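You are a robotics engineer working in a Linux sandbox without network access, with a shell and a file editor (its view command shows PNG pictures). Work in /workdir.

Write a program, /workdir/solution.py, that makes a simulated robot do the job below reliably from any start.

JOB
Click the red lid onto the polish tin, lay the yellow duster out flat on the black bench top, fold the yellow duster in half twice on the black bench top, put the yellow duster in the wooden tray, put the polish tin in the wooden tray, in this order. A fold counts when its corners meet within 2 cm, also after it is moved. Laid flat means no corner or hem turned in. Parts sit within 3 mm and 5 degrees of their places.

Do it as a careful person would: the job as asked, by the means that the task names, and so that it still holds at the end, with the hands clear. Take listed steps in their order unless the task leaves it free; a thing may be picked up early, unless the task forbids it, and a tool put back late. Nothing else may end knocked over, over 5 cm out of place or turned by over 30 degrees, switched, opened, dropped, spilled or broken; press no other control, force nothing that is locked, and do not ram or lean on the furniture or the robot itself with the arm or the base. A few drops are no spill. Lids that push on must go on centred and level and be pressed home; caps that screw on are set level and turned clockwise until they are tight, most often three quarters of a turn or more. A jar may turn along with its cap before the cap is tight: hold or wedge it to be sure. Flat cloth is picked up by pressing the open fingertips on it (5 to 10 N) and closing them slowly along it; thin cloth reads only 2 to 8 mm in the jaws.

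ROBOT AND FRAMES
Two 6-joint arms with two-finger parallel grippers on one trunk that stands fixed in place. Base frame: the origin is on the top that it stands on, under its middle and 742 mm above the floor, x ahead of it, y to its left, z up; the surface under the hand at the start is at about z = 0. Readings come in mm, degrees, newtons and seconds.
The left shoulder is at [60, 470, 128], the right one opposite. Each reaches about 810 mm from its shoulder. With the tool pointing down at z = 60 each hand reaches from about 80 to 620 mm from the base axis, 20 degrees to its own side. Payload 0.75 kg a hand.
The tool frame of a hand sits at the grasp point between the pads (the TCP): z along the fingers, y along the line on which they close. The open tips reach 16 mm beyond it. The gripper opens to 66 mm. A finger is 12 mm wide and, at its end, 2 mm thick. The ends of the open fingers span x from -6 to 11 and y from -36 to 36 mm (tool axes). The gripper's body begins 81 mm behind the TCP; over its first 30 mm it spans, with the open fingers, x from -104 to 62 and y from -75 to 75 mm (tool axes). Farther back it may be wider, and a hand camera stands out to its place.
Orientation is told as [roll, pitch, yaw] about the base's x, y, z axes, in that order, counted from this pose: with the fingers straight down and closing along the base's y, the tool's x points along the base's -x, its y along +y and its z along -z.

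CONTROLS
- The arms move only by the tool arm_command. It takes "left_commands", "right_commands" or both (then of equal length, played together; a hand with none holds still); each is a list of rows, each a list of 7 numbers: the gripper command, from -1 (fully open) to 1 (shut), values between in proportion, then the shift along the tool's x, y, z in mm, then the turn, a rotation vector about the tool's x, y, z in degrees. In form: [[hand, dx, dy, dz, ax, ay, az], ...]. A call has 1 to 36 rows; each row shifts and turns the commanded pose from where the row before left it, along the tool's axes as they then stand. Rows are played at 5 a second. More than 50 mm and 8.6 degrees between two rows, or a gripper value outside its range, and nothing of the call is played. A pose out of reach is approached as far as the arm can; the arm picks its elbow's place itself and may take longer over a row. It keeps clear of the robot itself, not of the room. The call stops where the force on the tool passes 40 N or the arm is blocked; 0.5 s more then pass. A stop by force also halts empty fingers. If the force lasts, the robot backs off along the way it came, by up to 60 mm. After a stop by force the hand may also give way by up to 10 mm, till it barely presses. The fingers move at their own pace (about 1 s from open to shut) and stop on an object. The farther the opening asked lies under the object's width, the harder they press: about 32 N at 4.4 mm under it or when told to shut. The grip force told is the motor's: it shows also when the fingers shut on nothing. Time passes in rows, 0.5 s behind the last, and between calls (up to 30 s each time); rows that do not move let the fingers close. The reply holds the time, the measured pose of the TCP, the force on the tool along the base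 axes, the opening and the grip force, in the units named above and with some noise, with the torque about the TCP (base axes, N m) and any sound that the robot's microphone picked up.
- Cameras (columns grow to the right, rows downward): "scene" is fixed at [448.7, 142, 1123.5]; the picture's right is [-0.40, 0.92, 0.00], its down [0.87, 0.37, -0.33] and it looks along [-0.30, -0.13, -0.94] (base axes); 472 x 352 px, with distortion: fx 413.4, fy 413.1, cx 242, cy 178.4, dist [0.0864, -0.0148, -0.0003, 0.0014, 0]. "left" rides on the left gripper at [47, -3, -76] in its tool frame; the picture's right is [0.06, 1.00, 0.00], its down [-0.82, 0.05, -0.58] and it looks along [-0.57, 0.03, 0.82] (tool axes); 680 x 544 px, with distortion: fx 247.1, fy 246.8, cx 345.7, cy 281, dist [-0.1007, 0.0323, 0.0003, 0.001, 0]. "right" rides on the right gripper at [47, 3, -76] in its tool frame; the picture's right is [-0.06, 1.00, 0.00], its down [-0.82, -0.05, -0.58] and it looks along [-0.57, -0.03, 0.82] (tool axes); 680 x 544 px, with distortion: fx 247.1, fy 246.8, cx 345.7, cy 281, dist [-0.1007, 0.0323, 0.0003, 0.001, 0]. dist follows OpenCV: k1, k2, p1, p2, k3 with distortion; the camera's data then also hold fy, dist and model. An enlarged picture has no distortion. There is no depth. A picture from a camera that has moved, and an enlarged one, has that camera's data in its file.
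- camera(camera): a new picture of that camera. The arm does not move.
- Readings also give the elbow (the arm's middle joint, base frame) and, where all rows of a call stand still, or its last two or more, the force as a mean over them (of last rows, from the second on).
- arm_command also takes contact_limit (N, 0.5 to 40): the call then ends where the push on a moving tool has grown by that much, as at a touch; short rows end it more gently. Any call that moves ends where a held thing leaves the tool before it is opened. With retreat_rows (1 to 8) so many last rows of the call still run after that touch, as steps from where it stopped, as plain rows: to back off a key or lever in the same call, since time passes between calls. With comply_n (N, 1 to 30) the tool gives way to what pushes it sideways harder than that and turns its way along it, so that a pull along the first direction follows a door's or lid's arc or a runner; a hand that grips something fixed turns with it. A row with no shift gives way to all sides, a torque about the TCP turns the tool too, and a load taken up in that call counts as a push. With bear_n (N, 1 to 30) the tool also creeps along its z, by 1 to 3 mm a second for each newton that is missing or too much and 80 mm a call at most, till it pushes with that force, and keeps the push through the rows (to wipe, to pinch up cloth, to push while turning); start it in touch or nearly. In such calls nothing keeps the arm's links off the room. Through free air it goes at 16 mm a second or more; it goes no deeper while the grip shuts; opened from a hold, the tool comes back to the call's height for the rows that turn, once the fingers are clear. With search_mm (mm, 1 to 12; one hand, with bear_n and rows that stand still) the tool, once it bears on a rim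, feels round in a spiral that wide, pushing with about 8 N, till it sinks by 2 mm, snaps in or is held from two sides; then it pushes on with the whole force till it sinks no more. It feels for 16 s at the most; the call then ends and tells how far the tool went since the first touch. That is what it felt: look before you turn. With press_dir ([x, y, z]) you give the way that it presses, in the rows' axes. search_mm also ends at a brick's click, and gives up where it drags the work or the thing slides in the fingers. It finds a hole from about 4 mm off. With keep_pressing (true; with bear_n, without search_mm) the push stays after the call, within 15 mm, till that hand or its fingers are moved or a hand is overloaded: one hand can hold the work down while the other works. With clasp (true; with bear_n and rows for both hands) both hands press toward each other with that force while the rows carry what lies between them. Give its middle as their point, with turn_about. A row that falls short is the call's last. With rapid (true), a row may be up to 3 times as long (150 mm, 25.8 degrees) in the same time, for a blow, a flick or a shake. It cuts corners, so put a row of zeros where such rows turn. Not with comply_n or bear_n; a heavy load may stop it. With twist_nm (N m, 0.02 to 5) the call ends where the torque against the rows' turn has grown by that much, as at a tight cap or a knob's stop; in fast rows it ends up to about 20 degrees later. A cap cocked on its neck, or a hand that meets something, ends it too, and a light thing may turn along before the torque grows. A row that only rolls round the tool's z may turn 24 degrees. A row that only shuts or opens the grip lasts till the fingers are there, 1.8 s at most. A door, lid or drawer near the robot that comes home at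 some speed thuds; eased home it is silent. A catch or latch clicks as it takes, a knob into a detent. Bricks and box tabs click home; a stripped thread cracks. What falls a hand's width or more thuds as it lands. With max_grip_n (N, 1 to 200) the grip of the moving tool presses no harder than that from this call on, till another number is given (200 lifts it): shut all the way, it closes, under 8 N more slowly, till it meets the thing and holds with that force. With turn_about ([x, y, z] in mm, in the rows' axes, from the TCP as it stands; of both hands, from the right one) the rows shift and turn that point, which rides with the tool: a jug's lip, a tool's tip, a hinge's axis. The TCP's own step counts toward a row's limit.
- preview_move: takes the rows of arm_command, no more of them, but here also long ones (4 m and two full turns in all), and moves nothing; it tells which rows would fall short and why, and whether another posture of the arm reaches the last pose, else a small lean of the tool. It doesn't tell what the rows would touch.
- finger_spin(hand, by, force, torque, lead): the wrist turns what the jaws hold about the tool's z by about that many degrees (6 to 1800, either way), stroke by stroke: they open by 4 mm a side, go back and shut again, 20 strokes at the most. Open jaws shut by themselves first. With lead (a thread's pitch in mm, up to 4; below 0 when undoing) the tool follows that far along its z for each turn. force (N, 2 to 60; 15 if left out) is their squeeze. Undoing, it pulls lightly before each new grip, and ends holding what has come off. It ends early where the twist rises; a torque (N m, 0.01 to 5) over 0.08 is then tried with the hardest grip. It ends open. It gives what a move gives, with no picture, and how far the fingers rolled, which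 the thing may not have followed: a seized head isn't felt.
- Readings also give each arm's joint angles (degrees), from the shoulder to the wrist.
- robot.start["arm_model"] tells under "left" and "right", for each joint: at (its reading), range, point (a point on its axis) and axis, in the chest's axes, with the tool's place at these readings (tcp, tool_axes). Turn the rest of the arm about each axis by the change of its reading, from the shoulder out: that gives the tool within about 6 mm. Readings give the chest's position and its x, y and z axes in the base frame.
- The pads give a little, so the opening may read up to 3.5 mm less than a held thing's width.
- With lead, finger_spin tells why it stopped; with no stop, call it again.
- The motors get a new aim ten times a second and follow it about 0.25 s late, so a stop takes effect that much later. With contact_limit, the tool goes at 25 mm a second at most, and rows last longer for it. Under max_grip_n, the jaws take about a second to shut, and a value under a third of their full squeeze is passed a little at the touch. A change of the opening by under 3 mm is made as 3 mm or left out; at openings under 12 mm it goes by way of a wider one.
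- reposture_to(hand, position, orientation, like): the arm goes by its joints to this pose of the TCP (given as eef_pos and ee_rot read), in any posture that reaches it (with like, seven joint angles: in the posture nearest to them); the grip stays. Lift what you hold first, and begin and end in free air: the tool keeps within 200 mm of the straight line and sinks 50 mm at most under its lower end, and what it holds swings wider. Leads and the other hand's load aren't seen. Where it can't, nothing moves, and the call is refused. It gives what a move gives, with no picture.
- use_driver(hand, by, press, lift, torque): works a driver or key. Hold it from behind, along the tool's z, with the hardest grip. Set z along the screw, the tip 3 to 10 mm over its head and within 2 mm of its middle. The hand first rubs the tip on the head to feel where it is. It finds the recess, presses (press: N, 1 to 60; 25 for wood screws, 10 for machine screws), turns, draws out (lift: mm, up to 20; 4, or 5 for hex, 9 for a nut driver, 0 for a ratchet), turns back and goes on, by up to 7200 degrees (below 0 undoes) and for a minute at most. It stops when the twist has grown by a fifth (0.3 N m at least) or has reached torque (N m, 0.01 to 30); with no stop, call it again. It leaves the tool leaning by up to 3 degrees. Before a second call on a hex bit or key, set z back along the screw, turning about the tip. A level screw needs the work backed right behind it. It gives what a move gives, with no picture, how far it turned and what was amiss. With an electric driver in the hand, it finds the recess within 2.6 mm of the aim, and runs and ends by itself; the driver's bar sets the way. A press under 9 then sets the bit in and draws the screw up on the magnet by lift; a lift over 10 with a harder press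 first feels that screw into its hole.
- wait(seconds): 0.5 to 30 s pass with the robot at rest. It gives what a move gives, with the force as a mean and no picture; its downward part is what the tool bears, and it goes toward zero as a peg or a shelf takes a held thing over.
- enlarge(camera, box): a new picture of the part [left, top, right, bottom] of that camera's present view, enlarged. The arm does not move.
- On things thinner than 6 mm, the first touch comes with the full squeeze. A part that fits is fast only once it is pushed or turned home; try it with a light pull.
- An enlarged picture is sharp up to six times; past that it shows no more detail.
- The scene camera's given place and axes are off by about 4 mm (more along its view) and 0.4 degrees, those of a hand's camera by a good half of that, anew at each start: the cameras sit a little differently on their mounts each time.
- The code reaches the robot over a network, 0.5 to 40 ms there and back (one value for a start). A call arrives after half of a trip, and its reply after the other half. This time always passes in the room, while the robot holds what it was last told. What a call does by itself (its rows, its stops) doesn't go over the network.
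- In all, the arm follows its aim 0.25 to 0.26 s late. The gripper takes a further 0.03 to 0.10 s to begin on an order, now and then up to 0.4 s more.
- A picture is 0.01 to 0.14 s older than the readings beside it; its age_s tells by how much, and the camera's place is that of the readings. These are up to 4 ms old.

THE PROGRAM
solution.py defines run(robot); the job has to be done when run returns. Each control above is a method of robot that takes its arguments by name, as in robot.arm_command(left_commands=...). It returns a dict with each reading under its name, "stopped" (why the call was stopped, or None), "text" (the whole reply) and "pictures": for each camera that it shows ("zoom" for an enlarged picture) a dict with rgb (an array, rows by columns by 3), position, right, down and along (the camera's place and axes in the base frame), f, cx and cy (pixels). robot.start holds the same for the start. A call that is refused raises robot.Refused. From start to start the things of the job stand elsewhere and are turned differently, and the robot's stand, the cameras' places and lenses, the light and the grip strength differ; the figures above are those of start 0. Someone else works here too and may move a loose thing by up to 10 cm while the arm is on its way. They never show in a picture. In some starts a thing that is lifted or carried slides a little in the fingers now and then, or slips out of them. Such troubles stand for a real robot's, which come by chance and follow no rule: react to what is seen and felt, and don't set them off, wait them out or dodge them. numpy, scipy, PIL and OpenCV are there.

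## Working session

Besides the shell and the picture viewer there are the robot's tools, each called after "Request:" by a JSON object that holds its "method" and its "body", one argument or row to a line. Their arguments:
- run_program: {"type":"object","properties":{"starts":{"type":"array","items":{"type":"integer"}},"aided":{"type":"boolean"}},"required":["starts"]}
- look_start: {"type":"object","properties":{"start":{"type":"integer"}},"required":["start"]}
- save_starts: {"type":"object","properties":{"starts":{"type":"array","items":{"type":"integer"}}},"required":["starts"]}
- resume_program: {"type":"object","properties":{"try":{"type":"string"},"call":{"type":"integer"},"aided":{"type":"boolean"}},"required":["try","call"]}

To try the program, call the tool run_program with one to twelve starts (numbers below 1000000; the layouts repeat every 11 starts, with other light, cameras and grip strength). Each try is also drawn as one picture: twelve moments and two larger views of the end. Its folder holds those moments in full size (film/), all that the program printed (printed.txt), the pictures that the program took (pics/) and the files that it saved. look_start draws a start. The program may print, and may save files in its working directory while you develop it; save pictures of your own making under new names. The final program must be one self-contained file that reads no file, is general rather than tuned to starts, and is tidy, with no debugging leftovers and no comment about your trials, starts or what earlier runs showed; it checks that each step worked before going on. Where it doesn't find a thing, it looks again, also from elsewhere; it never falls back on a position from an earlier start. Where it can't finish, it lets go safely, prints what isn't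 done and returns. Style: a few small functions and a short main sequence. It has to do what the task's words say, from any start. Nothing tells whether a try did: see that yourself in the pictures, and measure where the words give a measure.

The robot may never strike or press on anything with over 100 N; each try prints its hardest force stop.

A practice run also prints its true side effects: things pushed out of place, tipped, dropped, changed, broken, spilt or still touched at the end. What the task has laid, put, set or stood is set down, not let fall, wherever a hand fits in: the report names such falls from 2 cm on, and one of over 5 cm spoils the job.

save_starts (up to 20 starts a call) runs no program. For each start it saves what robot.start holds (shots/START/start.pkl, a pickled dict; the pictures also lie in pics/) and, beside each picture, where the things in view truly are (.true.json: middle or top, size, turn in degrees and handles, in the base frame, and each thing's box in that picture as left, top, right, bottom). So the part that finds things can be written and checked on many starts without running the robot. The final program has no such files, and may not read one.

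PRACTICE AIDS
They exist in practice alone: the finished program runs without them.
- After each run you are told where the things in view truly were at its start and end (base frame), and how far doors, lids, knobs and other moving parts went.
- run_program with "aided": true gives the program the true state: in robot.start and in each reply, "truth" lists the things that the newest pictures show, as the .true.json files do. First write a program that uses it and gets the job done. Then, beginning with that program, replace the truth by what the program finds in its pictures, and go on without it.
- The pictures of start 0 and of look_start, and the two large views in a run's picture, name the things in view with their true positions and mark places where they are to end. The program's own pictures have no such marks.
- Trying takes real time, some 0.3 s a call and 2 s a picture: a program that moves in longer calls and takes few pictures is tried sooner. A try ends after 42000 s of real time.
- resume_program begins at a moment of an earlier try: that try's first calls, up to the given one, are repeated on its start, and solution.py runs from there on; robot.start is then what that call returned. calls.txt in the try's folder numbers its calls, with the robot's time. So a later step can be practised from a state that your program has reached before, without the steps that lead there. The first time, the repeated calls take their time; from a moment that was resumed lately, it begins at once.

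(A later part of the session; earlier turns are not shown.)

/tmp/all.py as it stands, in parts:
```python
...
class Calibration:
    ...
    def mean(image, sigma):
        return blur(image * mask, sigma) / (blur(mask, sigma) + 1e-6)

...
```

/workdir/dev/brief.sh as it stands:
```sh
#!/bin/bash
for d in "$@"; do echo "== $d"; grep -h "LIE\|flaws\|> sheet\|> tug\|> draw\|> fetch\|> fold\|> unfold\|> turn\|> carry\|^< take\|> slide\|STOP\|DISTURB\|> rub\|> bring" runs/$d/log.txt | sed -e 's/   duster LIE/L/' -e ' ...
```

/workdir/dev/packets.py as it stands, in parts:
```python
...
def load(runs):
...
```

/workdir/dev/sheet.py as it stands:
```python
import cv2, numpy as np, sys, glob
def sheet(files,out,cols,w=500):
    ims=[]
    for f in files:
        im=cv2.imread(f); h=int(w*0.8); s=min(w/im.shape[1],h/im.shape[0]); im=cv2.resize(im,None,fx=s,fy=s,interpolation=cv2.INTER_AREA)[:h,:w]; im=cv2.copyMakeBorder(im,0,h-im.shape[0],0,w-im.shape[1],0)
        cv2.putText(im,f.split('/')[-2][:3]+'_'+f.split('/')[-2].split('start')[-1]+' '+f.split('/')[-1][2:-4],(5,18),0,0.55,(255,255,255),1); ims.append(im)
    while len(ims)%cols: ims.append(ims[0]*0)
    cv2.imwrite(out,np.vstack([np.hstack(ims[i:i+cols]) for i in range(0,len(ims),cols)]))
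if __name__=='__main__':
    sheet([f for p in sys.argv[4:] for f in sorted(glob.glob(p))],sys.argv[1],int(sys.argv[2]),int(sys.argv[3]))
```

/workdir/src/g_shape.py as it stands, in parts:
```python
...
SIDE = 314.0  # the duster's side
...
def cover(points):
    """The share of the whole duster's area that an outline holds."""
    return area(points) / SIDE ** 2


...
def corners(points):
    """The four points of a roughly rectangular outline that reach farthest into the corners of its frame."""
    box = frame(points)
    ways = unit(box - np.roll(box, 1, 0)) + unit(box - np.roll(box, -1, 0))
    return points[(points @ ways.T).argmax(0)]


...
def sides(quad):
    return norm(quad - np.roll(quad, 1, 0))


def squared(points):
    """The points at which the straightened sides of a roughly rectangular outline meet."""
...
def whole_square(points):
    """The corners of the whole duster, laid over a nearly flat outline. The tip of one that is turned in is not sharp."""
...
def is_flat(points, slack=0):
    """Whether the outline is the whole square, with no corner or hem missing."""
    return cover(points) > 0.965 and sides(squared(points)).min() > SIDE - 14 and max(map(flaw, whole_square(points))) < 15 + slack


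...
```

```bash
cd /workdir; cat runs/062_start223/log.txt | cut -c1-250; python3 dev/sheet.py v/a.png 4 480 'runs/062_start223/k_01a*.png'
```

```text
T 1798838419.378569
   front 408.25
   duster LIE 1 t=457 cover=1.011 sides=[317.  306.3 308.7 299.1] frame=[320.1 319.1] [[67, 4, 3], [68, -311, 7], [377, -315, 2], [371, -19, 8]] open 1.0 top 8.0 pairs 309 all 445 xy 445
   flaws [(382, -8, 13, False), (68, -4, -2, True), (64, -318, 3, True), (378, -322, 4, True)]
Corner(place=array([382.4,  -8.9,   0. ]), out=array([0.7, 0.7, 0. ]), tip=array([367. , -12.1,   0. ]), short=np.float64(13.326072275320545), sharp=np.False_)
iron [340.9 -49.3  16. ] lean 0.0
   duster a0 t=466 tip [342.9 -46.2   0.3] w=0.0 [[68, 4, 3], [68, -311, 7], [377, -316, 2], [371, -17, 8]] open 1.0 top 8.0 pairs 309 all 445 xy 445
   duster a1 t=467 tip [348.6 -40.6   0.7] w=25.2 [[67, 4, 3], [68, -311, 7], [377, -315, 2], [369, -17, 7]] open 1.0 top 7.0 pairs 309 all 445 xy 445
   duster a2 t=469 tip [352.9 -36.1   0.6] w=38.1 [[68, 4, 3], [68, -311, 7], [377, -315, 2], [372, -14, 7]] open 1.0 top 7.0 pairs 309 all 444 xy 444
   duster a3 t=471 tip [356.5 -32.4   0.6] w=47.6 [[67, 4, 3], [68, -311, 7], [377, -315, 2], [383, -2, 1]] open 1.0 top 7.0 pairs 315 all 445 xy 445
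   duster a4 t=473 tip [361.1 -27.6   0.9] w=62.2 [[67, 4, 3], [68, -311, 7], [377, -315, 2], [380, -8, 9]] open 1.0 top 9.0 pairs 313 all 445 xy 445
   duster a8 t=474 tip [359.2 -31.7  10.6] w=62.2 [[67, 4, 3], [68, -311, 7], [377, -315, 2], [380, -8, 9]] open 1.0 top 9.0 pairs 313 all 445 xy 445
   duster a9 t=474 tip [359.2 -31.7  10.6] w=62.2 [[67, 4, 3], [68, -311, 7], [377, -315, 2], [380, -8, 9]] open 1.0 top 9.0 pairs 313 all 445 xy 445
   duster LIE 2 t=484 cover=1.009 sides=[317.  306.7 306.5 310.7] frame=[320.9 318.6] [[67, 4, 3], [68, -311, 7], [377, -315, 2], [380, -8, 9]] open 1.0 top 9.0 pairs 313 all 445 xy 445
   flaws [(382, -9, 6, True), (68, -5, -2, True), (64, -319, 3, True), (378, -323, 3, True)]
T 1798838466.897422
```

View /workdir/v/a.png

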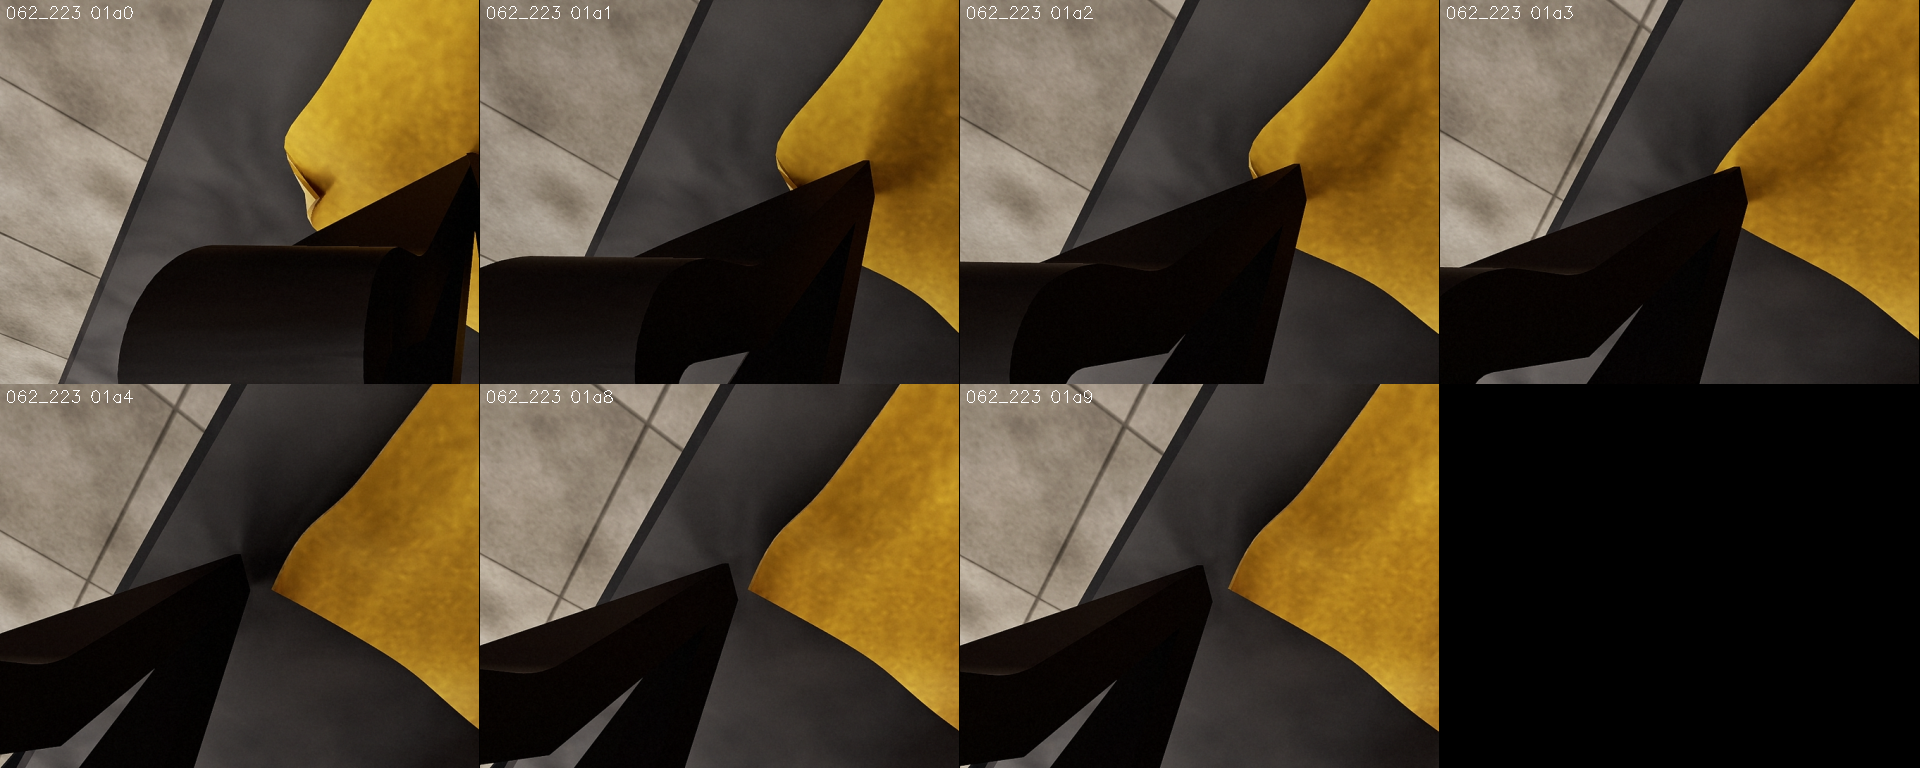

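```bash
cd /workdir; for s in 220 221 222 224 225 226 228 229; do echo == $s; awk '/> carry_by_faces/{f=1} f{print} /LIE/{if(f) exit}' runs/060_start$s/log.txt | sed -e 's/sides=.*frame/frame/' -e 's/array//g' -e 's/  */ /g' | grep -v "take_by\|carry_by" | cut -c1-330; done
```

```text
== 220
 plan {'left': (45, -20, [25, 25], ([417.2, 75.8, 2. ]), ([223.6, 291.2, 26. ]), -174), 'right': (45, -20, [37, 37], ([417.2, -40.4, 2. ]), ([235.5, 175.6, 26. ]), -174)}
 duster shut t=425 goal [[409.2, 75.8, 8.0], [409.2, -40.4, 8.0]] tips [[409.3, 75.1, 17.5], [410.0, -38.7, 16.6]] w=[3.7, 13.2] [[288, -60, 8], [271, -51, 4], [270, -60, 5], [288, -58, 5]] open 0.26 top 29.0 pairs 9 all 20 xy 19
 duster hang w=[3.6, 11.6] [[80, 151, 44], [88, 163, 31], [133, 212, 7], [111, 216, 7]] open 0.09 top 191.0 pairs 22 all 89 xy 81
 duster down t=434 goal [[235.5, 292.4, 19.0], [247.5, 176.9, 19.0]] tips [[230.7, 288.9, 21.4], [246.7, 176.8, 17.5]] w=[4.2, 11.6] [[121, 154, 7], [147, 183, 24], [148, 228, 7], [102, 214, 7]] open 0.25 top 41.0 pairs 48 all 79 xy 79
 duster LIE 15 t=441 cover=0.262 frame=[172.7 185.4] [[120, 154, 7], [145, 181, 27], [148, 228, 7], [103, 213, 7]] open 0.28 top 40.0 pairs 47 all 79 xy 79
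== 221
 plan {'left': (45, -20, [23, 21], ([417.8, 90.9, 2. ]), ([214.1, 304.4, 26. ]), -172), 'right': (45, -20, [41, 41], ([417.8, -28.2, 2. ]), ([232.3, 186.7, 26. ]), -172)}
 duster shut t=555 goal [[409.8, 90.9, 8.0], [409.8, -28.2, 8.0]] tips [[409.0, 90.7, 12.9], [409.8, -27.5, 15.2]] w=[9.9, 7.2] [[274, -44, 4], [272, -34, 6], [290, -36, 11], [274, -30, 10]] open 0.25 top 29.0 pairs 17 all 19 xy 18
 duster hang w=[9.9, 8.0] [[80, 149, 26], [77, 163, 30], [68, 153, 49], [64, 164, 31]] open 0.07 top 190.0 pairs 21 all 26 xy 22
 duster down t=563 goal [[226.0, 306.1, 19.0], [244.2, 188.4, 19.0]] tips [[220.0, 307.4, 17.1], [238.3, 191.4, 20.9]] w=[9.9, 8.0] [[106, 151, 11], [111, 158, 10], [123, 160, 16], [104, 165, 15]] open 0.26 top 36.0 pairs 15 all 20 xy 20
 duster LIE 22 t=570 cover=0.266 frame=[164.5 167.3] [[106, 151, 10], [111, 158, 9], [123, 160, 16], [104, 165, 15]] open 0.27 top 27.0 pairs 15 all 20 xy 20
== 222
 plan {'left': (45, -20, [29, 29], ([420.8, 58.6, 2. ]), ([239.7, 272.9, 26. ]), 178), 'right': (45, -20, [29, 29], ([420.8, -60. , 2. ]), ([232.9, 154.5, 26. ]), 178)}
 duster shut t=448 goal [[412.8, 58.6, 8.0], [412.8, -60.0, 8.0]] tips [[412.6, 57.6, 15.4], [413.9, -59.5, 15.3]] w=[3.5, 5.1] [[283, -74, 7], [276, -73, 5], [280, -84, 6], [282, -83, 4]] open 0.25 top 26.0 pairs 7 all 12 xy 12
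 duster hang w=[3.2, 4.9] [[63, 150, 43], [63, 154, 35], [76, 143, 33], [79, 149, 38]] open 0.06 top 195.0 pairs 9 all 18 xy 17
 duster down t=457 goal [[251.7, 272.4, 19.0], [244.9, 154.1, 19.0]] tips [[245.3, 271.9, 18.4], [237.7, 158.3, 20.2]] w=[3.5, 4.9] [[110, 146, 13], [105, 148, 11], [107, 140, 11], [113, 142, 9]] open 0.24 top 37.0 pairs 7 all 10 xy 10
 duster LIE 16 t=464 cover=0.259 frame=[162.8 163.3] [[122, 146, 14], [115, 149, 11], [117, 141, 12], [122, 143, 9]] open 0.27 top 20.0 pairs 8 all 9 xy 9
== 224
 plan {'left': (45, -20, [37, 37], ([418.8, 12.7, 2. ]), ([229.6, 246.2, 26. ]), 176), 'right': (45, -20, [21, 21], ([ 418.8, -106.3, 2. ]), ([219.7, 127.6, 26. ]), 176)}
 duster shut t=638 goal [[410.8, 12.7, 8.0], [410.8, -106.3, 8.0]] tips [[408.3, 11.5, 15.4], [411.2, -105.6, 14.1]] w=[3.4, 5.0] [[278, -133, 6], [286, -122, 7], [288, -129, 7], [282, -131, 4]] open 0.25 top 28.0 pairs 7 all 14 xy 14
 duster hang w=[3.1, 4.8] [[55, 121, 32], [53, 131, 39], [52, 124, 44], [61, 129, 38]] open 0.07 top 193.0 pairs 12 all 13 xy 10
 duster down t=647 goal [[241.6, 245.4, 19.0], [231.7, 126.8, 19.0]] tips [[236.8, 243.9, 21.2], [227.1, 127.2, 21.3]] w=[3.4, 4.8] [[97, 111, 9], [99, 120, 13], [104, 116, 15], [103, 115, 7]] open 0.24 top 40.0 pairs 7 all 10 xy 9
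 duster LIE 22 t=654 cover=0.257 frame=[162.7 160.9] [[98, 112, 9], [100, 121, 14], [105, 117, 15], [104, 116, 7]] open 0.26 top 21.0 pairs 7 all 10 xy 9
== 225
 plan {'left': (45, -20, [23, 23], ([421.6, 98.1, 2. ]), ([186.5, 294.1, 26. ]), -162), 'right': (45, -20, [47, 47], ([421.6, -20.3, 2. ]), ([220.8, 180.8, 26. ]), -162)}
 duster shut t=471 goal [[413.6, 98.1, 8.0], [413.6, -20.3, 8.0]] tips [[413.2, 98.2, 16.6], [413.7, -18.8, 16.9]] w=[4.1, 9.2] [[275, -46, 3], [273, -34, 1], [291, -38, 7], [282, -40, 11]] open 0.25 top 30.0 pairs 12 all 19 xy 18
 duster hang w=[3.7, 9.2] [[81, 118, 22], [85, 126, 26], [74, 115, 45], [62, 118, 33]] open 0.06 top 189.0 pairs 17 all 25 xy 24
 duster down t=480 goal [[197.9, 297.8, 19.0], [232.2, 184.5, 19.0]] tips [[193.9, 297.8, 18.7], [228.7, 185.9, 18.5]] w=[5.2, 9.6] [[101, 121, 8], [111, 127, 7], [119, 126, 12], [103, 128, 18]] open 0.25 top 31.0 pairs 12 all 19 xy 19
 duster LIE 16 t=487 cover=0.266 frame=[168.2 162.2] [[100, 122, 8], [110, 128, 7], [118, 126, 12], [102, 129, 18]] open 0.27 top 28.0 pairs 12 all 19 xy 18
== 226
 plan {'left': (45, -20, [23, 23], ([418.8, 92.4, 2. ]), ([155.4, 266.7, 26. ]), 173), 'right': (45, -20, [35, 31], ([418.8, -26.5, 2. ]), ([140.9, 148.7, 26. ]), 173)}
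 duster shut t=390 goal [[410.8, 92.4, 8.0], [410.8, -26.5, 8.0]] tips [[410.8, 90.7, 15.8], [411.2, -25.8, 16.7]] w=[3.3, 5.0] [[273, -49, 3], [277, -34, 4], [280, -38, 11], [278, -47, 1]] open 0.26 top 26.0 pairs 9 all 16 xy 16
 duster hang w=[3.3, 4.7] [[-15, 147, 27], [-17, 157, 33], [-22, 153, 39], [-12, 150, 31]] open 0.06 top 188.0 pairs 9 all 15 xy 10
 duster down t=399 goal [[167.3, 265.3, 19.0], [152.8, 147.2, 19.0]] tips [[159.3, 267.0, 20.4], [142.8, 148.6, 21.9]] w=[3.9, 4.7] [[9, 144, 9], [11, 150, 10], [15, 148, 17], [20, 144, 7]] open 0.24 top 36.0 pairs 11 all 12 xy 11
 duster LIE 13 t=406 cover=0.258 frame=[160.7 163.4] [[25, 139, 9], [27, 145, 10], [33, 142, 17], [36, 139, 7]] open 0.26 top 25.0 pairs 11 all 12 xy 11
== 228
 plan {'left': (45, -20, [25, 25], ([416.2, 72.8, 2. ]), ([198.7, 285.9, 26. ]), -174), 'right': (45, -20, [33, 33], ([416.2, -43.6, 2. ]), ([211. , 170.1, 26. ]), -174)}
 duster shut t=796 goal [[408.2, 72.8, 8.0], [408.2, -43.6, 8.0]] tips [[408.8, 72.9, 14.4], [409.2, -42.3, 16.6]] w=[3.6, 10.4] [[290, -58, 20], [275, -62, 6], [277, -63, 7], [307, -24, 4]] open 0.26 top 29.0 pairs 41 all 50 xy 50
 duster hang w=[3.5, 10.3] [[45, 137, 46], [52, 151, 33], [81, 186, 7], [68, 209, 24]] open 0.08 top 193.0 pairs 31 all 79 xy 76
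 duster down t=805 goal [[210.7, 287.1, 19.0], [223.0, 171.4, 19.0]] tips [[204.0, 285.8, 19.0], [221.1, 171.7, 19.6]] w=[3.8, 10.3] [[102, 136, 13], [111, 155, 11], [83, 188, 7], [81, 216, 23]] open 0.26 top 46.0 pairs 32 all 83 xy 83
 duster LIE 30 t=811 cover=0.269 frame=[178.7 177.8] [[113, 139, 13], [122, 158, 12], [96, 192, 7], [94, 220, 22]] open 0.28 top 37.0 pairs 32 all 84 xy 83
== 229
 plan {'left': (45, -20, [25, 25], ([419.8, 86.1, 2. ]), ([221.7, 291.7, 26. ]), -166), 'right': (45, -20, [47, 47], ([419.8, -32. , 2. ]), ([248.5, 176.8, 26. ]), -166)}
 duster shut t=505 goal [[411.8, 86.1, 8.0], [411.8, -32.0, 8.0]] tips [[412.2, 84.7, 15.6], [409.8, -30.3, 15.1]] w=[3.5, 4.6] [[278, -55, 6], [283, -53, 2], [286, -49, 12], [278, -42, 6]] open 0.24 top 27.0 pairs 12 all 13 xy 13
 duster hang w=[3.5, 4.2] [[102, 119, 32], [102, 130, 37], [87, 119, 44], [89, 130, 34]] open 0.07 top 191.0 pairs 15 all 20 xy 19
 duster down t=514 goal [[233.4, 294.6, 19.0], [260.2, 179.7, 19.0]] tips [[226.1, 292.9, 21.3], [256.6, 183.7, 25.0]] w=[3.7, 4.6] [[145, 122, 10], [151, 129, 7], [150, 125, 17], [143, 128, 12]] open 0.23 top 43.0 pairs 10 all 11 xy 9
 duster LIE 18 t=520 cover=0.255 frame=[163. 160.7] [[144, 122, 11], [150, 129, 7], [148, 126, 16], [142, 128, 12]] open 0.26 top 20.0 pairs 10 all 10 xy 9
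```

```bash
cd /workdir; for s in 220 221 222 224 225 226 228 229 230; do echo == $s; awk '/> turn_over/{f=1} f{print} /< turn_over/{g=1} /LIE/{if(g) exit}' runs/060_start$s/log.txt | sed -e 's/sides=.*frame/frame/' -e 's/array//g' -e 's/  */ /g' | grep -v "take_by\|turn_over\|slid" | cut -c1-300; done
```

```text
== 220
 duster LIE 12 t=367 cover=0.487 frame=[158.4 311.3] [[427, -180, -3], [115, -165, 3], [114, -175, 5], [428, -183, 3]] open 0.51 top 15.0 pairs 10 all 314 xy 314
 plan {'left': (45, -12, [47, 33], ([417.2, -42.7, 2. ]), ([155. , -38.3, 27. ]), -1), 'right': (45, -12, [23, 23], ([ 417.2, -157.7, 2. ]), ([ 148.4, -153.2, 27. ]), -1)}
 duster shut t=380 goal [[409.2, -42.7, 8.0], [409.2, -157.7, 8.0]] tips [[411.8, -44.0, 19.9], [410.0, -158.2, 11.3]] w=[2.1, 2.6] [[419, -176, 18], [115, -165, 3], [114, -174, 5], [417, -173, 18]] open 0.49 top 29.0 pairs 9 all 305 xy 305
 duster down t=386 goal [[144.3, -38.1, 13.0], [137.4, -153.0, 13.0]] tips [[148.1, -38.7, 17.0], [140.1, -153.4, 13.6]] w=[2.1, 2.5] [[140, -171, 25], [113, -165, 4], [112, -175, 6], [140, -168, 21]] open 0.27 top 32.0 pairs 10 all 35 xy 29
 duster LIE 13 t=394 cover=0.256 frame=[161.5 160.8] [[125, -173, 8], [107, -166, 4], [108, -176, 5], [125, -171, 5]] open 0.27 top 22.0 pairs 10 all 20 xy 19
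== 221
 duster LIE 19 t=498 cover=0.482 frame=[158.5 315.1] [[119, -176, 13], [121, -161, 16], [428, -175, -6], [432, -176, -7]] open 0.52 top 18.0 pairs 15 all 314 xy 313
 plan {'left': (40, -18, [45, 31], ([417.8, -47.3, 2. ]), ([153.7, -42.7, 27. ]), -1), 'right': (40, -18, [25, 25], ([ 417.8, -162.5, 2. ]), ([ 157.3, -158. , 27. ]), -1)}
 duster shut t=511 goal [[409.8, -47.3, 8.0], [409.8, -162.5, 8.0]] tips [[409.7, -48.3, 16.7], [407.6, -162.0, 14.0]] w=[2.3, 2.3] [[123, -179, 11], [125, -164, 14], [419, -168, 23], [428, -162, 35]] open 0.5 top 35.0 pairs 16 all 306 xy 305
 duster down t=517 goal [[142.9, -42.5, 13.0], [146.6, -157.8, 13.0]] tips [[154.7, -42.2, 23.3], [151.6, -158.2, 16.7]] w=[2.3, 2.3] [[119, -175, 14], [122, -161, 17], [150, -165, 31], [145, -161, 42]] open 0.27 top 43.0 pairs 15 all 41 xy 33
 duster LIE 20 t=524 cover=0.261 frame=[164.1 160.8] [[112, -176, 4], [111, -165, 6], [129, -169, 11], [113, -162, 10]] open 0.27 top 23.0 pairs 17 all 20 xy 18
== 222
 duster LIE 13 t=391 cover=0.487 frame=[159.3 312.4] [[429, -176, -11], [429, -177, -6], [116, -177, 8], [119, -176, 6]] open 0.53 top 10.0 pairs 5 all 314 xy 313
 plan {'left': (40, -12, [45, 33], ([420.8, -41.4, 2. ]), ([153.1, -38.8, 27. ]), -1), 'right': (40, -12, [23, 23], ([ 420.8, -156.7, 2. ]), ([ 152.6, -154.1, 27. ]), -1)}
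 duster shut t=404 goal [[412.8, -41.4, 8.0], [412.8, -156.7, 8.0]] tips [[412.8, -41.1, 15.6], [413.4, -156.9, 13.1]] w=[2.2, 2.4] [[425, -166, 26], [426, -163, 30], [121, -179, 7], [123, -178, 5]] open 0.5 top 30.0 pairs 5 all 306 xy 305
 duster down t=410 goal [[142.1, -38.7, 13.0], [141.6, -154.0, 13.0]] tips [[146.2, -37.9, 14.8], [143.7, -155.4, 13.8]] w=[2.2, 2.4] [[140, -163, 31], [137, -161, 35], [115, -179, 6], [117, -178, 4]] open 0.27 top 35.0 pairs 5 all 41 xy 30
 duster LIE 14 t=417 cover=0.254 frame=[159.5 163. ] [[116, -170, 8], [110, -171, 4], [115, -182, 6], [117, -181, 4]] open 0.27 top 15.0 pairs 7 all 12 xy 12
== 224
 duster LIE 19 t=580 cover=0.492 frame=[316.9 159.2] [[118, -178, 7], [427, -172, 1], [429, -175, -5], [121, -175, 4]] open 0.51 top 13.0 pairs 7 all 311 xy 311
 plan {'left': (45, -12, [47, 33], ([418.8, -38.9, 2. ]), ([147.4, -39.3, 27. ]), 0), 'right': (45, -12, [23, 23], ([ 418.8, -152.5, 2. ]), ([ 157. , -152.9, 27. ]), 0)}
 duster shut t=594 goal [[410.8, -38.9, 8.0], [410.8, -152.5, 8.0]] tips [[411.2, -40.6, 17.7], [412.1, -152.6, 13.2]] w=[2.5, 2.3] [[118, -177, 7], [423, -163, 25], [423, -170, 22], [121, -174, 4]] open 0.5 top 30.0 pairs 8 all 306 xy 305
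 duster down t=600 goal [[136.2, -39.3, 13.0], [146.3, -152.9, 13.0]] tips [[140.3, -38.3, 14.3], [150.1, -152.5, 15.8]] w=[2.5, 2.3] [[117, -179, 8], [147, -163, 31], [148, -171, 31], [119, -176, 6]] open 0.26 top 34.0 pairs 8 all 41 xy 34
 duster LIE 20 t=608 cover=0.253 frame=[159.3 161.5] [[113, -181, 7], [119, -168, 8], [122, -175, 9], [116, -178, 5]] open 0.27 top 17.0 pairs 8 all 14 xy 14
== 225
 duster LIE 13 t=412 cover=0.498 frame=[316.8 159.2] [[119, -185, 2], [119, -173, 1], [428, -178, -12], [430, -183, -12]] open 0.5 top 15.0 pairs 12 all 311 xy 311
 plan {'left': (40, -18, [45, 33], ([421.6, -41.6, 2. ]), ([156.3, -42.3, 27. ]), 0), 'right': (40, -18, [21, 21], ([ 421.6, -159.2, 2. ]), ([ 155.9, -159.9, 27. ]), 0)}
 duster shut t=426 goal [[413.6, -41.6, 8.0], [413.6, -159.2, 8.0]] tips [[415.4, -41.9, 18.3], [413.7, -158.6, 13.7]] w=[9.6, 2.6] [[123, -187, 1], [121, -175, 1], [424, -172, 24], [428, -172, 32]] open 0.48 top 32.0 pairs 12 all 309 xy 307
 duster down t=432 goal [[145.4, -42.3, 13.0], [145.0, -159.9, 13.0]] tips [[148.2, -42.0, 12.4], [149.0, -159.4, 16.0]] w=[9.2, 3.0] [[116, -185, 7], [115, -172, 1], [147, -175, 28], [143, -175, 34]] open 0.26 top 34.0 pairs 14 all 43 xy 33
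 duster LIE 14 t=439 cover=0.255 frame=[161.8 161.1] [[102, -187, 3], [100, -175, 1], [119, -178, 7], [110, -181, 12]] open 0.27 top 22.0 pairs 12 all 20 xy 19
== 226
 duster LIE 10 t=330 cover=0.494 frame=[160.6 313.5] [[116, -175, 3], [428, -178, 2], [426, -173, -12], [122, -173, 1]] open 0.5 top 11.0 pairs 15 all 312 xy 312
 plan {'left': (45, -12, [47, 33], ([418.8, -39.5, 2. ]), ([155.5, -34.7, 27. ]), -1), 'right': (45, -12, [23, 23], ([ 418.8, -154.3, 2. ]), ([ 150.6, -149.4, 27. ]), -1)}
 duster shut t=344 goal [[410.8, -39.5, 8.0], [410.8, -154.3, 8.0]] tips [[411.7, -39.8, 17.5], [408.5, -152.5, 14.1]] w=[2.3, 2.5] [[118, -175, 3], [422, -158, 28], [424, -159, 27], [123, -173, 1]] open 0.49 top 31.0 pairs 6 all 307 xy 306
 duster down t=350 goal [[144.7, -34.5, 13.0], [139.6, -149.2, 13.0]] tips [[147.5, -32.7, 15.8], [143.5, -149.8, 14.5]] w=[2.2, 2.4] [[114, -174, 5], [140, -155, 31], [141, -157, 35], [120, -172, 1]] open 0.27 top 35.0 pairs 7 all 44 xy 32
 duster LIE 11 t=357 cover=0.259 frame=[159.6 166.5] [[112, -178, 4], [114, -162, 4], [117, -166, 12], [117, -175, 1]] open 0.27 top 16.0 pairs 9 all 16 xy 16
== 228
 duster LIE 27 t=739 cover=0.482 frame=[157.5 316. ] [[425, -178, -10], [117, -175, 4], [120, -177, 5], [422, -158, 17]] open 0.51 top 17.0 pairs 34 all 308 xy 308
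 plan {'left': (45, -12, [47, 33], ([416.2, -42.9, 2. ]), ([149.5, -39.2, 27. ]), -1), 'right': (45, -12, [23, 23], ([ 416.2, -156.8, 2. ]), ([ 151.2, -153. , 27. ]), -1)}
 duster shut t=752 goal [[408.2, -42.9, 8.0], [408.2, -156.8, 8.0]] tips [[408.7, -44.7, 18.2], [406.8, -155.6, 11.4]] w=[2.0, 2.7] [[423, -173, 22], [118, -176, 5], [121, -178, 5], [404, -141, 13]] open 0.5 top 27.0 pairs 38 all 305 xy 305
 duster down t=758 goal [[138.6, -39.0, 13.0], [140.3, -152.8, 13.0]] tips [[142.8, -36.8, 15.5], [144.1, -155.9, 13.3]] w=[2.0, 2.8] [[144, -172, 30], [114, -175, 7], [117, -177, 11], [145, -139, 8]] open 0.27 top 36.0 pairs 40 all 48 xy 48
 duster LIE 28 t=765 cover=0.249 frame=[159.5 159.3] [[123, -176, 20], [108, -181, 6], [110, -183, 6], [134, -139, 4]] open 0.26 top 21.0 pairs 42 all 50 xy 50
== 229
 duster LIE 15 t=448 cover=0.491 frame=[158.6 316.5] [[117, -180, 8], [121, -176, 3], [427, -179, -11], [431, -177, -1]] open 0.51 top 10.0 pairs 11 all 314 xy 314
 plan {'left': (40, -12, [45, 33], ([419.8, -44.6, 2. ]), ([151.6, -42.2, 27. ]), -1), 'right': (40, -12, [23, 23], ([ 419.8, -158.6, 2. ]), ([ 152.9, -156.3, 27. ]), -1)}
 duster shut t=461 goal [[411.8, -44.6, 8.0], [411.8, -158.6, 8.0]] tips [[412.9, -46.6, 17.1], [410.9, -158.3, 12.6]] w=[2.6, 2.4] [[121, -180, 8], [124, -176, 3], [424, -166, 26], [423, -161, 29]] open 0.49 top 32.0 pairs 7 all 304 xy 303
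 duster down t=467 goal [[140.5, -42.1, 13.0], [142.0, -156.2, 13.0]] tips [[144.7, -42.5, 16.4], [145.8, -156.1, 13.9]] w=[2.5, 2.4] [[115, -179, 6], [119, -177, 1], [142, -162, 34], [141, -158, 34]] open 0.27 top 34.0 pairs 7 all 44 xy 33
 duster LIE 16 t=474 cover=0.251 frame=[158. 162.6] [[109, -181, 7], [113, -178, 2], [113, -172, 14], [107, -167, 5]] open 0.27 top 17.0 pairs 12 all 14 xy 14
== 230
 duster LIE 20 t=655 cover=0.467 frame=[158. 307.] [[121, -177, 2], [126, -176, 1], [429, -181, -18], [433, -182, -4]] open 0.5 top 12.0 pairs 15 all 312 xy 312
 plan {'left': (40, -18, [47, 33], ([428.2, -42.6, 2. ]), ([164.1, -36.9, 27. ]), -1), 'right': (40, -18, [23, 23], ([ 428.2, -155.1, 2. ]), ([ 159.3, -149.3, 27. ]), -1)}
 duster shut t=668 goal [[420.2, -42.6, 8.0], [420.2, -155.1, 8.0]] tips [[420.9, -44.0, 14.6], [420.2, -153.5, 13.3]] w=[4.7, 2.3] [[126, -164, 2], [131, -164, 1], [428, -172, 26], [425, -172, 25]] open 0.49 top 26.0 pairs 5 all 303 xy 302
 duster down t=674 goal [[153.2, -36.7, 13.0], [148.3, -149.1, 13.0]] tips [[156.1, -35.4, 14.1], [152.9, -148.7, 15.9]] w=[4.3, 2.3] [[120, -168, 3], [125, -167, 1], [144, -166, 33], [145, -167, 27]] open 0.26 top 33.0 pairs 6 all 38 xy 25
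 duster LIE 21 t=682 cover=0.254 frame=[159.6 163.5] [[119, -173, 3], [123, -171, 1], [126, -174, 9], [124, -173, 4]] open 0.27 top 24.0 pairs 5 all 9 xy 7
```

```bash
cd /workdir; cat dev/o43.py | head -30; cat > dev/o44.py <<'E'
import sys,glob,pickle,re,numpy as np
exec(''.join(open(f).read() for f in sorted(glob.glob('src/[a-y]_*.py'))))
np.set_printoptions(precision=1, suppress=True, linewidth=200)
rows=[]
for f in sorted(glob.glob('runs/0[456]*/t_*lie.pkl')):
    try: pts,tr,cal=pickle.load(open(f,'rb'))
    except Exception as e: continue
    if tr is None or cover(pts)<0.95 or pts[:,0].max()>405: continue
    C=np.array(tr['own_corners']); z=(C[:,0]+1j*C[:,1]); sq=whole_square(pts)
    best=None
    for s in (1,-1):
        model=SIDE/np.sqrt(2)*np.exp(s*1j*np.pi/2*np.arange(4))
        # robust: fit three, judge the fourth
        res=[]
        for k in range(4):
            m=np.arange(4)!=k; a=z[m]-z[m].mean(); b=model[m]-model[m].mean(); r=(a*b.conj()).sum(); r/=abs(r)
            e=np.abs(z-(z[m].mean()+r*(model-model[m].mean()))); res.append((e[m].max(),e))
        e=min(res,key=lambda t:t[0])[1]
        if best is None or e.sum()<best.sum(): best=e
    rows.append((best.max(),f[5:-7],cover(pts),max(map(flaw,sq)),sum(map(flaw,sq)),sides(squared(pts)).min(),C[:,2].max(),tr['top_z'],is_flat(pts),sides(corners(pts)).min()))
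print(len(rows))
for r in sorted(rows):
    if r[3]<19: print('%4.0f %s cover %.3f flaw %.0f sum %.0f side %.0f cz %.0f top %.0f %s cs %.0f'%r)
E
python3 dev/o44.py
```

```text
import re,glob,sys,numpy as np
np.set_printoptions(linewidth=200,suppress=True)
rows=[]
for f in sorted(glob.glob('runs/054_start*/log.txt')+glob.glob('runs/060_start*/log.txt')):
    n=int(f.split('start')[1].split('/')[0]); s=-1 if n%11==7 else 1
    L=open(f).read().splitlines()
    for i,l in enumerate(L):
        if l.startswith('> sheet *x'):
            rest=L[i+1:i+16]; 
            try:
                j=next(k for k,x in enumerate(rest) if 'duster' in x or x.startswith('> sheet'))
                if 'hang' not in rest[j]: continue
                H=np.array(eval(re.search(r'(\[\[.*\]\])',rest[j]).group(1)))*[1,s,1]
                lies=[x for x in rest[j:] if 'LIE' in x][:2]
                c0=float(re.search(r'cover=([\d.]+)',lies[0]).group(1)); lie=lies[0] if c0>0.95 else lies[1]
                C=np.array(eval(re.search(r'(\[\[.*\]\])',lie).group(1)))*[1,s,1]; cov=float(re.search(r'cover=([\d.]+)',lie).group(1))
            except (StopIteration,IndexError): continue
            o=np.argsort(H[:,2]); b=sorted(o[:2],key=lambda k:-H[k,1]); t=sorted(o[2:],key=lambda k:-H[k,1])
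            P=C[[b[0],b[1],t[1],t[0]],:2].astype(float)   # rear-left, rear-right, front-right, front-left
            # distance lost at each corner: from the other three
            diag=[np.linalg.norm(P[0]-P[2]),np.linalg.norm(P[1]-P[3])]; sd=[np.linalg.norm(P[k]-P[(k+1)%4]) for k in range(4)]
            lost=[(628-sd[k]-sd[k-1]) for k in range(4)]
            pin=[x for x in rest[:j] if 'pinch' in x][0]; pl=re.findall(r'closing (-?\d+) lean (\d+)',pin)
            print(f"{f[5:8]}:{n} {l.split('twist')[1].split('worth')[0].replace('length ','l'):11s} TL{H[t[0]]} TR{H[t[1]]} BL{H[b[0]]} BR{H[b[1]]} cov {cov:.2f} lost RL,RR,FR,FL {np.int32(lost)} z {C[[b[0],b[1],t[1],t[0]],2]}".replace('  ',' '))
353
   3 049_start206/t_10 cover 1.008 flaw 6 sum 14 side 315 cz 12 top 14 True cs 305
   4 043_start110/t_14 cover 1.000 flaw 5 sum 16 side 314 cz 5 top 9 True cs 307
   4 053_start117/t_09 cover 1.002 flaw 5 sum 14 side 311 cz 4 top 9 True cs 306
   4 044_start109/t_09 cover 1.000 flaw 6 sum 13 side 314 cz 9 top 12 True cs 308
   4 060_start220/t_10 cover 1.003 flaw 7 sum 15 side 312 cz 6 top 7 True cs 305
   4 043_start106/t_14 cover 0.999 flaw 4 sum 9 side 311 cz 4 top 8 True cs 308
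   4 043_start102/t_19 cover 1.017 flaw 5 sum 12 side 316 cz 1 top 9 True cs 308
   5 060_start230/t_18 cover 0.996 flaw 6 sum 16 side 312 cz 7 top 12 True cs 308
   5 049_start212/t_07 cover 0.985 flaw 8 sum 16 side 309 cz 2 top 8 True cs 306
   5 043_start108/t_14 cover 1.001 flaw 6 sum 13 side 311 cz 8 top 8 True cs 307
   5 043_start107/t_12 cover 0.996 flaw 7 sum 14 side 311 cz 7 top 8 True cs 306
   5 060_start227/t_12 cover 0.992 flaw 7 sum 18 side 309 cz 9 top 9 True cs 306
   5 053_start210/t_10 cover 0.991 flaw 5 sum 14 side 311 cz 2 top 9 True cs 306
   5 044_start100/t_20 cover 1.002 flaw 8 sum 17 side 312 cz 7 top 9 True cs 304
   5 060_start222/t_11 cover 1.010 flaw 6 sum 14 side 314 cz 1 top 8 True cs 306
   6 053_start200/t_09 cover 1.005 flaw 6 sum 13 side 313 cz 1 top 8 True cs 304
   6 053_start105/t_10 cover 1.008 flaw 8 sum 21 side 316 cz 11 top 11 True cs 304
   6 049_start209/t_15 cover 0.980 flaw 7 sum 19 side 307 cz 11 top 14 True cs 305
   6 044_start100/t_12 cover 1.001 flaw 6 sum 15 side 313 cz 9 top 9 True cs 303
   6 044_start103/t_17 cover 0.988 flaw 10 sum 22 side 312 cz 4 top 9 True cs 303
   6 053_start212/t_08 cover 0.996 flaw 7 sum 17 side 311 cz 8 top 8 True cs 304
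   6 049_start208/t_08 cover 1.003 flaw 7 sum 11 side 312 cz 2 top 9 True cs 306
   6 044_start101/t_12 cover 1.010 flaw 7 sum 14 side 315 cz 8 top 9 True cs 307
   6 060_start226/t_08 cover 1.005 flaw 8 sum 19 side 312 cz 5 top 10 True cs 306
   7 044_start107/t_25 cover 1.006 flaw 7 sum 14 side 313 cz 7 top 10 True cs 304
   7 054_start210/t_10 cover 1.006 flaw 7 sum 15 side 313 cz 5 top 7 True cs 303
   7 043_start105/t_30 cover 1.008 flaw 8 sum 15 side 315 cz 7 top 10 True cs 307
   7 043_start117/t_20 cover 1.009 flaw 6 sum 14 side 315 cz 1 top 9 True cs 308
   7 043_start105/t_29 cover 1.008 flaw 8 sum 15 side 315 cz 7 top 10 True cs 307
   8 054_start212/t_08 cover 0.989 flaw 7 sum 16 side 307 cz 4 top 9 True cs 304
   8 049_start203/t_09 cover 1.005 flaw 7 sum 20 side 315 cz 8 top 9 True cs 304
   8 043_start106/t_28 cover 1.001 flaw 8 sum 15 side 313 cz 3 top 11 True cs 306
   8 060_start221/t_17 cover 1.010 flaw 9 sum 18 side 314 cz 1 top 10 True cs 302
   8 043_start105/t_31 cover 1.009 flaw 8 sum 14 side 315 cz 7 top 11 True cs 306
   8 054_start105/t_09 cover 1.006 flaw 9 sum 16 side 313 cz 8 top 9 True cs 303
   8 043_start104/t_29 cover 1.005 flaw 5 sum 14 side 315 cz 5 top 10 True cs 306
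   8 054_start208/t_11 cover 1.005 flaw 8 sum 15 side 314 cz 7 top 11 True cs 306
   8 043_start106/t_29 cover 1.002 flaw 7 sum 13 side 313 cz 4 top 11 True cs 306
   8 053_start208/t_07 cover 0.996 flaw 8 sum 20 side 308 cz 7 top 10 True cs 302
   8 049_start206/t_09 cover 1.005 flaw 10 sum 18 side 314 cz 11 top 13 True cs 302
   8 062_start223/t_02 cover 1.009 flaw 6 sum 13 side 314 cz 9 top 9 True cs 306
   8 044_start104/t_17 cover 1.002 flaw 8 sum 18 side 314 cz 17 top 17 True cs 305
   8 043_start102/t_18 cover 1.014 flaw 8 sum 16 side 315 cz 1 top 9 True cs 304
   8 054_start212/t_19 cover 0.980 flaw 7 sum 23 side 306 cz 3 top 9 True cs 302
   9 043_start109/t_09 cover 1.004 flaw 7 sum 14 side 311 cz 6 top 8 True cs 304
   9 054_start103/t_09 cover 0.971 flaw 13 sum 30 side 306 cz 4 top 10 True cs 301
   9 053_start210/t_09 cover 0.986 flaw 11 sum 20 side 309 cz 2 top 8 True cs 304
   9 044_start117/t_21 cover 0.999 flaw 10 sum 22 side 310 cz 1 top 9 True cs 301
   9 049_start210/t_09 cover 1.007 flaw 8 sum 16 side 314 cz 13 top 13 True cs 301
   9 043_start106/t_27 cover 0.995 flaw 8 sum 23 side 310 cz 4 top 12 True cs 302
   9 060_start220/t_09 cover 0.998 flaw 12 sum 21 side 310 cz 5 top 9 True cs 299
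   9 053_start103/t_09 cover 0.973 flaw 10 sum 26 side 308 cz 6 top 13 True cs 295
  10 043_start106/t_10 cover 0.988 flaw 15 sum 27 side 310 cz 3 top 9 False cs 294
  10 060_start227/t_11 cover 0.986 flaw 11 sum 26 side 309 cz 9 top 14 True cs 302
  10 044_start105/t_24 cover 1.003 flaw 10 sum 21 side 313 cz 18 top 18 True cs 302
  10 060_start229/t_13 cover 1.001 flaw 9 sum 21 side 315 cz 6 top 10 True cs 303
  11 060_start225/t_11 cover 1.005 flaw 7 sum 19 side 313 cz 12 top 12 True cs 302
  11 054_start103/t_10 cover 0.973 flaw 11 sum 30 side 308 cz 4 top 10 True cs 297
  11 054_start208/t_21 cover 1.002 flaw 7 sum 19 side 313 cz 3 top 10 True cs 304
  11 049_start208/t_07 cover 0.994 flaw 11 sum 22 side 312 cz 3 top 10 True cs 299
  11 043_start100/t_08 cover 0.998 flaw 7 sum 18 side 314 cz 6 top 9 True cs 302
  11 045_start100/t_01 cover 0.998 flaw 7 sum 18 side 314 cz 6 top 9 True cs 302
  11 046_start100/t_01 cover 0.998 flaw 7 sum 18 side 314 cz 6 top 9 True cs 301
  11 047_start100/t_01 cover 0.998 flaw 7 sum 18 side 314 cz 6 top 9 True cs 301
  11 048_start100/t_01 cover 0.998 flaw 7 sum 18 side 314 cz 6 top 9 True cs 301
  11 050_start100/t_01 cover 0.998 flaw 7 sum 18 side 314 cz 6 top 9 True cs 302
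  11 051_start100/t_01 cover 0.998 flaw 7 sum 18 side 314 cz 6 top 9 True cs 301
  11 052_start100/t_01 cover 0.998 flaw 7 sum 18 side 314 cz 6 top 9 True cs 301
  11 044_start103/t_16 cover 0.984 flaw 12 sum 26 side 312 cz 5 top 9 True cs 300
  11 043_start108/t_13 cover 0.991 flaw 9 sum 22 side 312 cz 8 top 9 True cs 303
  11 049_start200/t_09 cover 1.011 flaw 9 sum 15 side 315 cz 16 top 16 True cs 302
  11 040_start6/t_01 cover 0.980 flaw 9 sum 22 side 296 cz 16 top 16 False cs 294
  11 041_start6/t_01 cover 0.980 flaw 9 sum 22 side 296 cz 16 top 16 False cs 294
  12 060_start224/t_17 cover 0.989 flaw 13 sum 28 side 310 cz 1 top 10 True cs 302
  12 044_start109/t_30 cover 1.008 flaw 10 sum 20 side 314 cz 9 top 9 True cs 303
  12 043_start104/t_28 cover 1.004 flaw 9 sum 23 side 316 cz 5 top 10 True cs 297
  13 060_start230/t_17 cover 0.990 flaw 12 sum 23 side 310 cz 7 top 12 True cs 301
  13 043_start102/t_13 cover 1.000 flaw 15 sum 30 side 312 cz 4 top 11 True cs 297
  13 044_start108/t_34 cover 0.979 flaw 8 sum 27 side 311 cz 10 top 10 True cs 302
  13 049_start209/t_14 cover 0.960 flaw 13 sum 31 side 302 cz 12 top 15 False cs 302
  13 044_start107/t_13 cover 1.014 flaw 10 sum 18 side 316 cz 11 top 11 True cs 303
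  13 043_start110/t_13 cover 0.986 flaw 8 sum 25 side 308 cz 4 top 11 True cs 298
  13 043_start107/t_11 cover 0.999 flaw 12 sum 24 side 311 cz 8 top 10 True cs 300
  13 049_start208/t_21 cover 1.002 flaw 9 sum 17 side 313 cz 11 top 11 True cs 302
  14 043_start102/t_12 cover 1.005 flaw 15 sum 23 side 315 cz 5 top 11 True cs 301
  14 060_start224/t_16 cover 0.987 flaw 15 sum 30 side 310 cz 1 top 11 False cs 298
  15 044_start108/t_19 cover 0.972 flaw 11 sum 36 side 309 cz 10 top 10 True cs 296
  15 044_start108/t_20 cover 0.974 flaw 11 sum 36 side 309 cz 10 top 10 True cs 298
  16 054_start105/t_33 cover 0.988 flaw 12 sum 30 side 309 cz 11 top 11 True cs 301
  16 043_start102/t_11 cover 1.002 flaw 16 sum 26 side 315 cz 4 top 11 False cs 299
  17 043_start105/t_28 cover 1.000 flaw 12 sum 25 side 314 cz 7 top 11 True cs 296
  18 044_start117/t_20 cover 0.993 flaw 13 sum 30 side 310 cz 1 top 14 True cs 290
  18 054_start107/t_20 cover 0.999 flaw 18 sum 36 side 313 cz 1 top 10 False cs 300
  18 054_start212/t_07 cover 0.970 flaw 15 sum 40 side 304 cz 4 top 12 False cs 290
  18 043_start106/t_13 cover 0.985 flaw 13 sum 30 side 308 cz 4 top 12 True cs 291
  19 044_start104/t_16 cover 0.998 flaw 13 sum 25 side 314 cz 19 top 19 True cs 302
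  19 054_start208/t_10 cover 0.991 flaw 17 sum 26 side 312 cz 7 top 14 False cs 299
  19 043_start117/t_19 cover 0.999 flaw 11 sum 28 side 313 cz 1 top 15 True cs 292
  22 044_start109/t_27 cover 1.005 flaw 14 sum 27 side 315 cz 10 top 10 True cs 293
  23 049_start212/t_06 cover 0.956 flaw 16 sum 44 side 300 cz 3 top 15 False cs 283
  23 044_start108/t_33 cover 0.977 flaw 14 sum 37 side 309 cz 10 top 12 True cs 292
  23 043_start106/t_26 cover 0.982 flaw 19 sum 36 side 309 cz 3 top 15 False cs 291
  23 044_start108/t_18 cover 0.955 flaw 18 sum 52 side 304 cz 10 top 12 False cs 290
  24 060_start228/t_25 cover 0.967 flaw 14 sum 34 side 306 cz 16 top 16 True cs 289
  27 053_start210/t_08 cover 0.956 flaw 17 sum 49 side 301 cz 1 top 16 False cs 282
  29 054_start110/t_25 cover 0.979 flaw 15 sum 23 side 308 cz 11 top 12 True cs 297
  29 054_start100/t_36 cover 0.976 flaw 11 sum 30 side 310 cz 5 top 16 True cs 294
  30 054_start108/t_22 cover 0.952 flaw 14 sum 41 side 304 cz 11 top 11 False cs 288
  31 054_start117/t_12 cover 0.964 flaw 16 sum 39 side 308 cz 27 top 27 False cs 293
  31 054_start200/t_20 cover 0.951 flaw 15 sum 44 side 302 cz 12 top 12 False cs 288
  33 054_start108/t_24 cover 0.977 flaw 16 sum 40 side 310 cz 7 top 10 False cs 288
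  33 049_start204/t_24 cover 1.002 flaw 16 sum 31 side 315 cz 12 top 13 False cs 292
  34 054_start108/t_34 cover 0.977 flaw 16 sum 37 side 307 cz 11 top 11 False cs 290
  34 049_start204/t_20 cover 1.000 flaw 15 sum 30 side 314 cz 12 top 13 False cs 292
  34 054_start200/t_26 cover 0.980 flaw 17 sum 37 side 313 cz 8 top 18 False cs 289
  34 054_start200/t_27 cover 0.980 flaw 17 sum 37 side 313 cz 8 top 18 False cs 289
  34 054_start108/t_35 cover 0.977 flaw 16 sum 36 side 306 cz 11 top 11 False cs 290
  35 049_start204/t_23 cover 0.998 flaw 18 sum 33 side 315 cz 13 top 13 False cs 292
  36 054_start200/t_19 cover 0.984 flaw 19 sum 39 side 310 cz 10 top 10 False cs 292
  36 054_start100/t_35 cover 0.981 flaw 17 sum 34 side 308 cz 9 top 16 False cs 285
```

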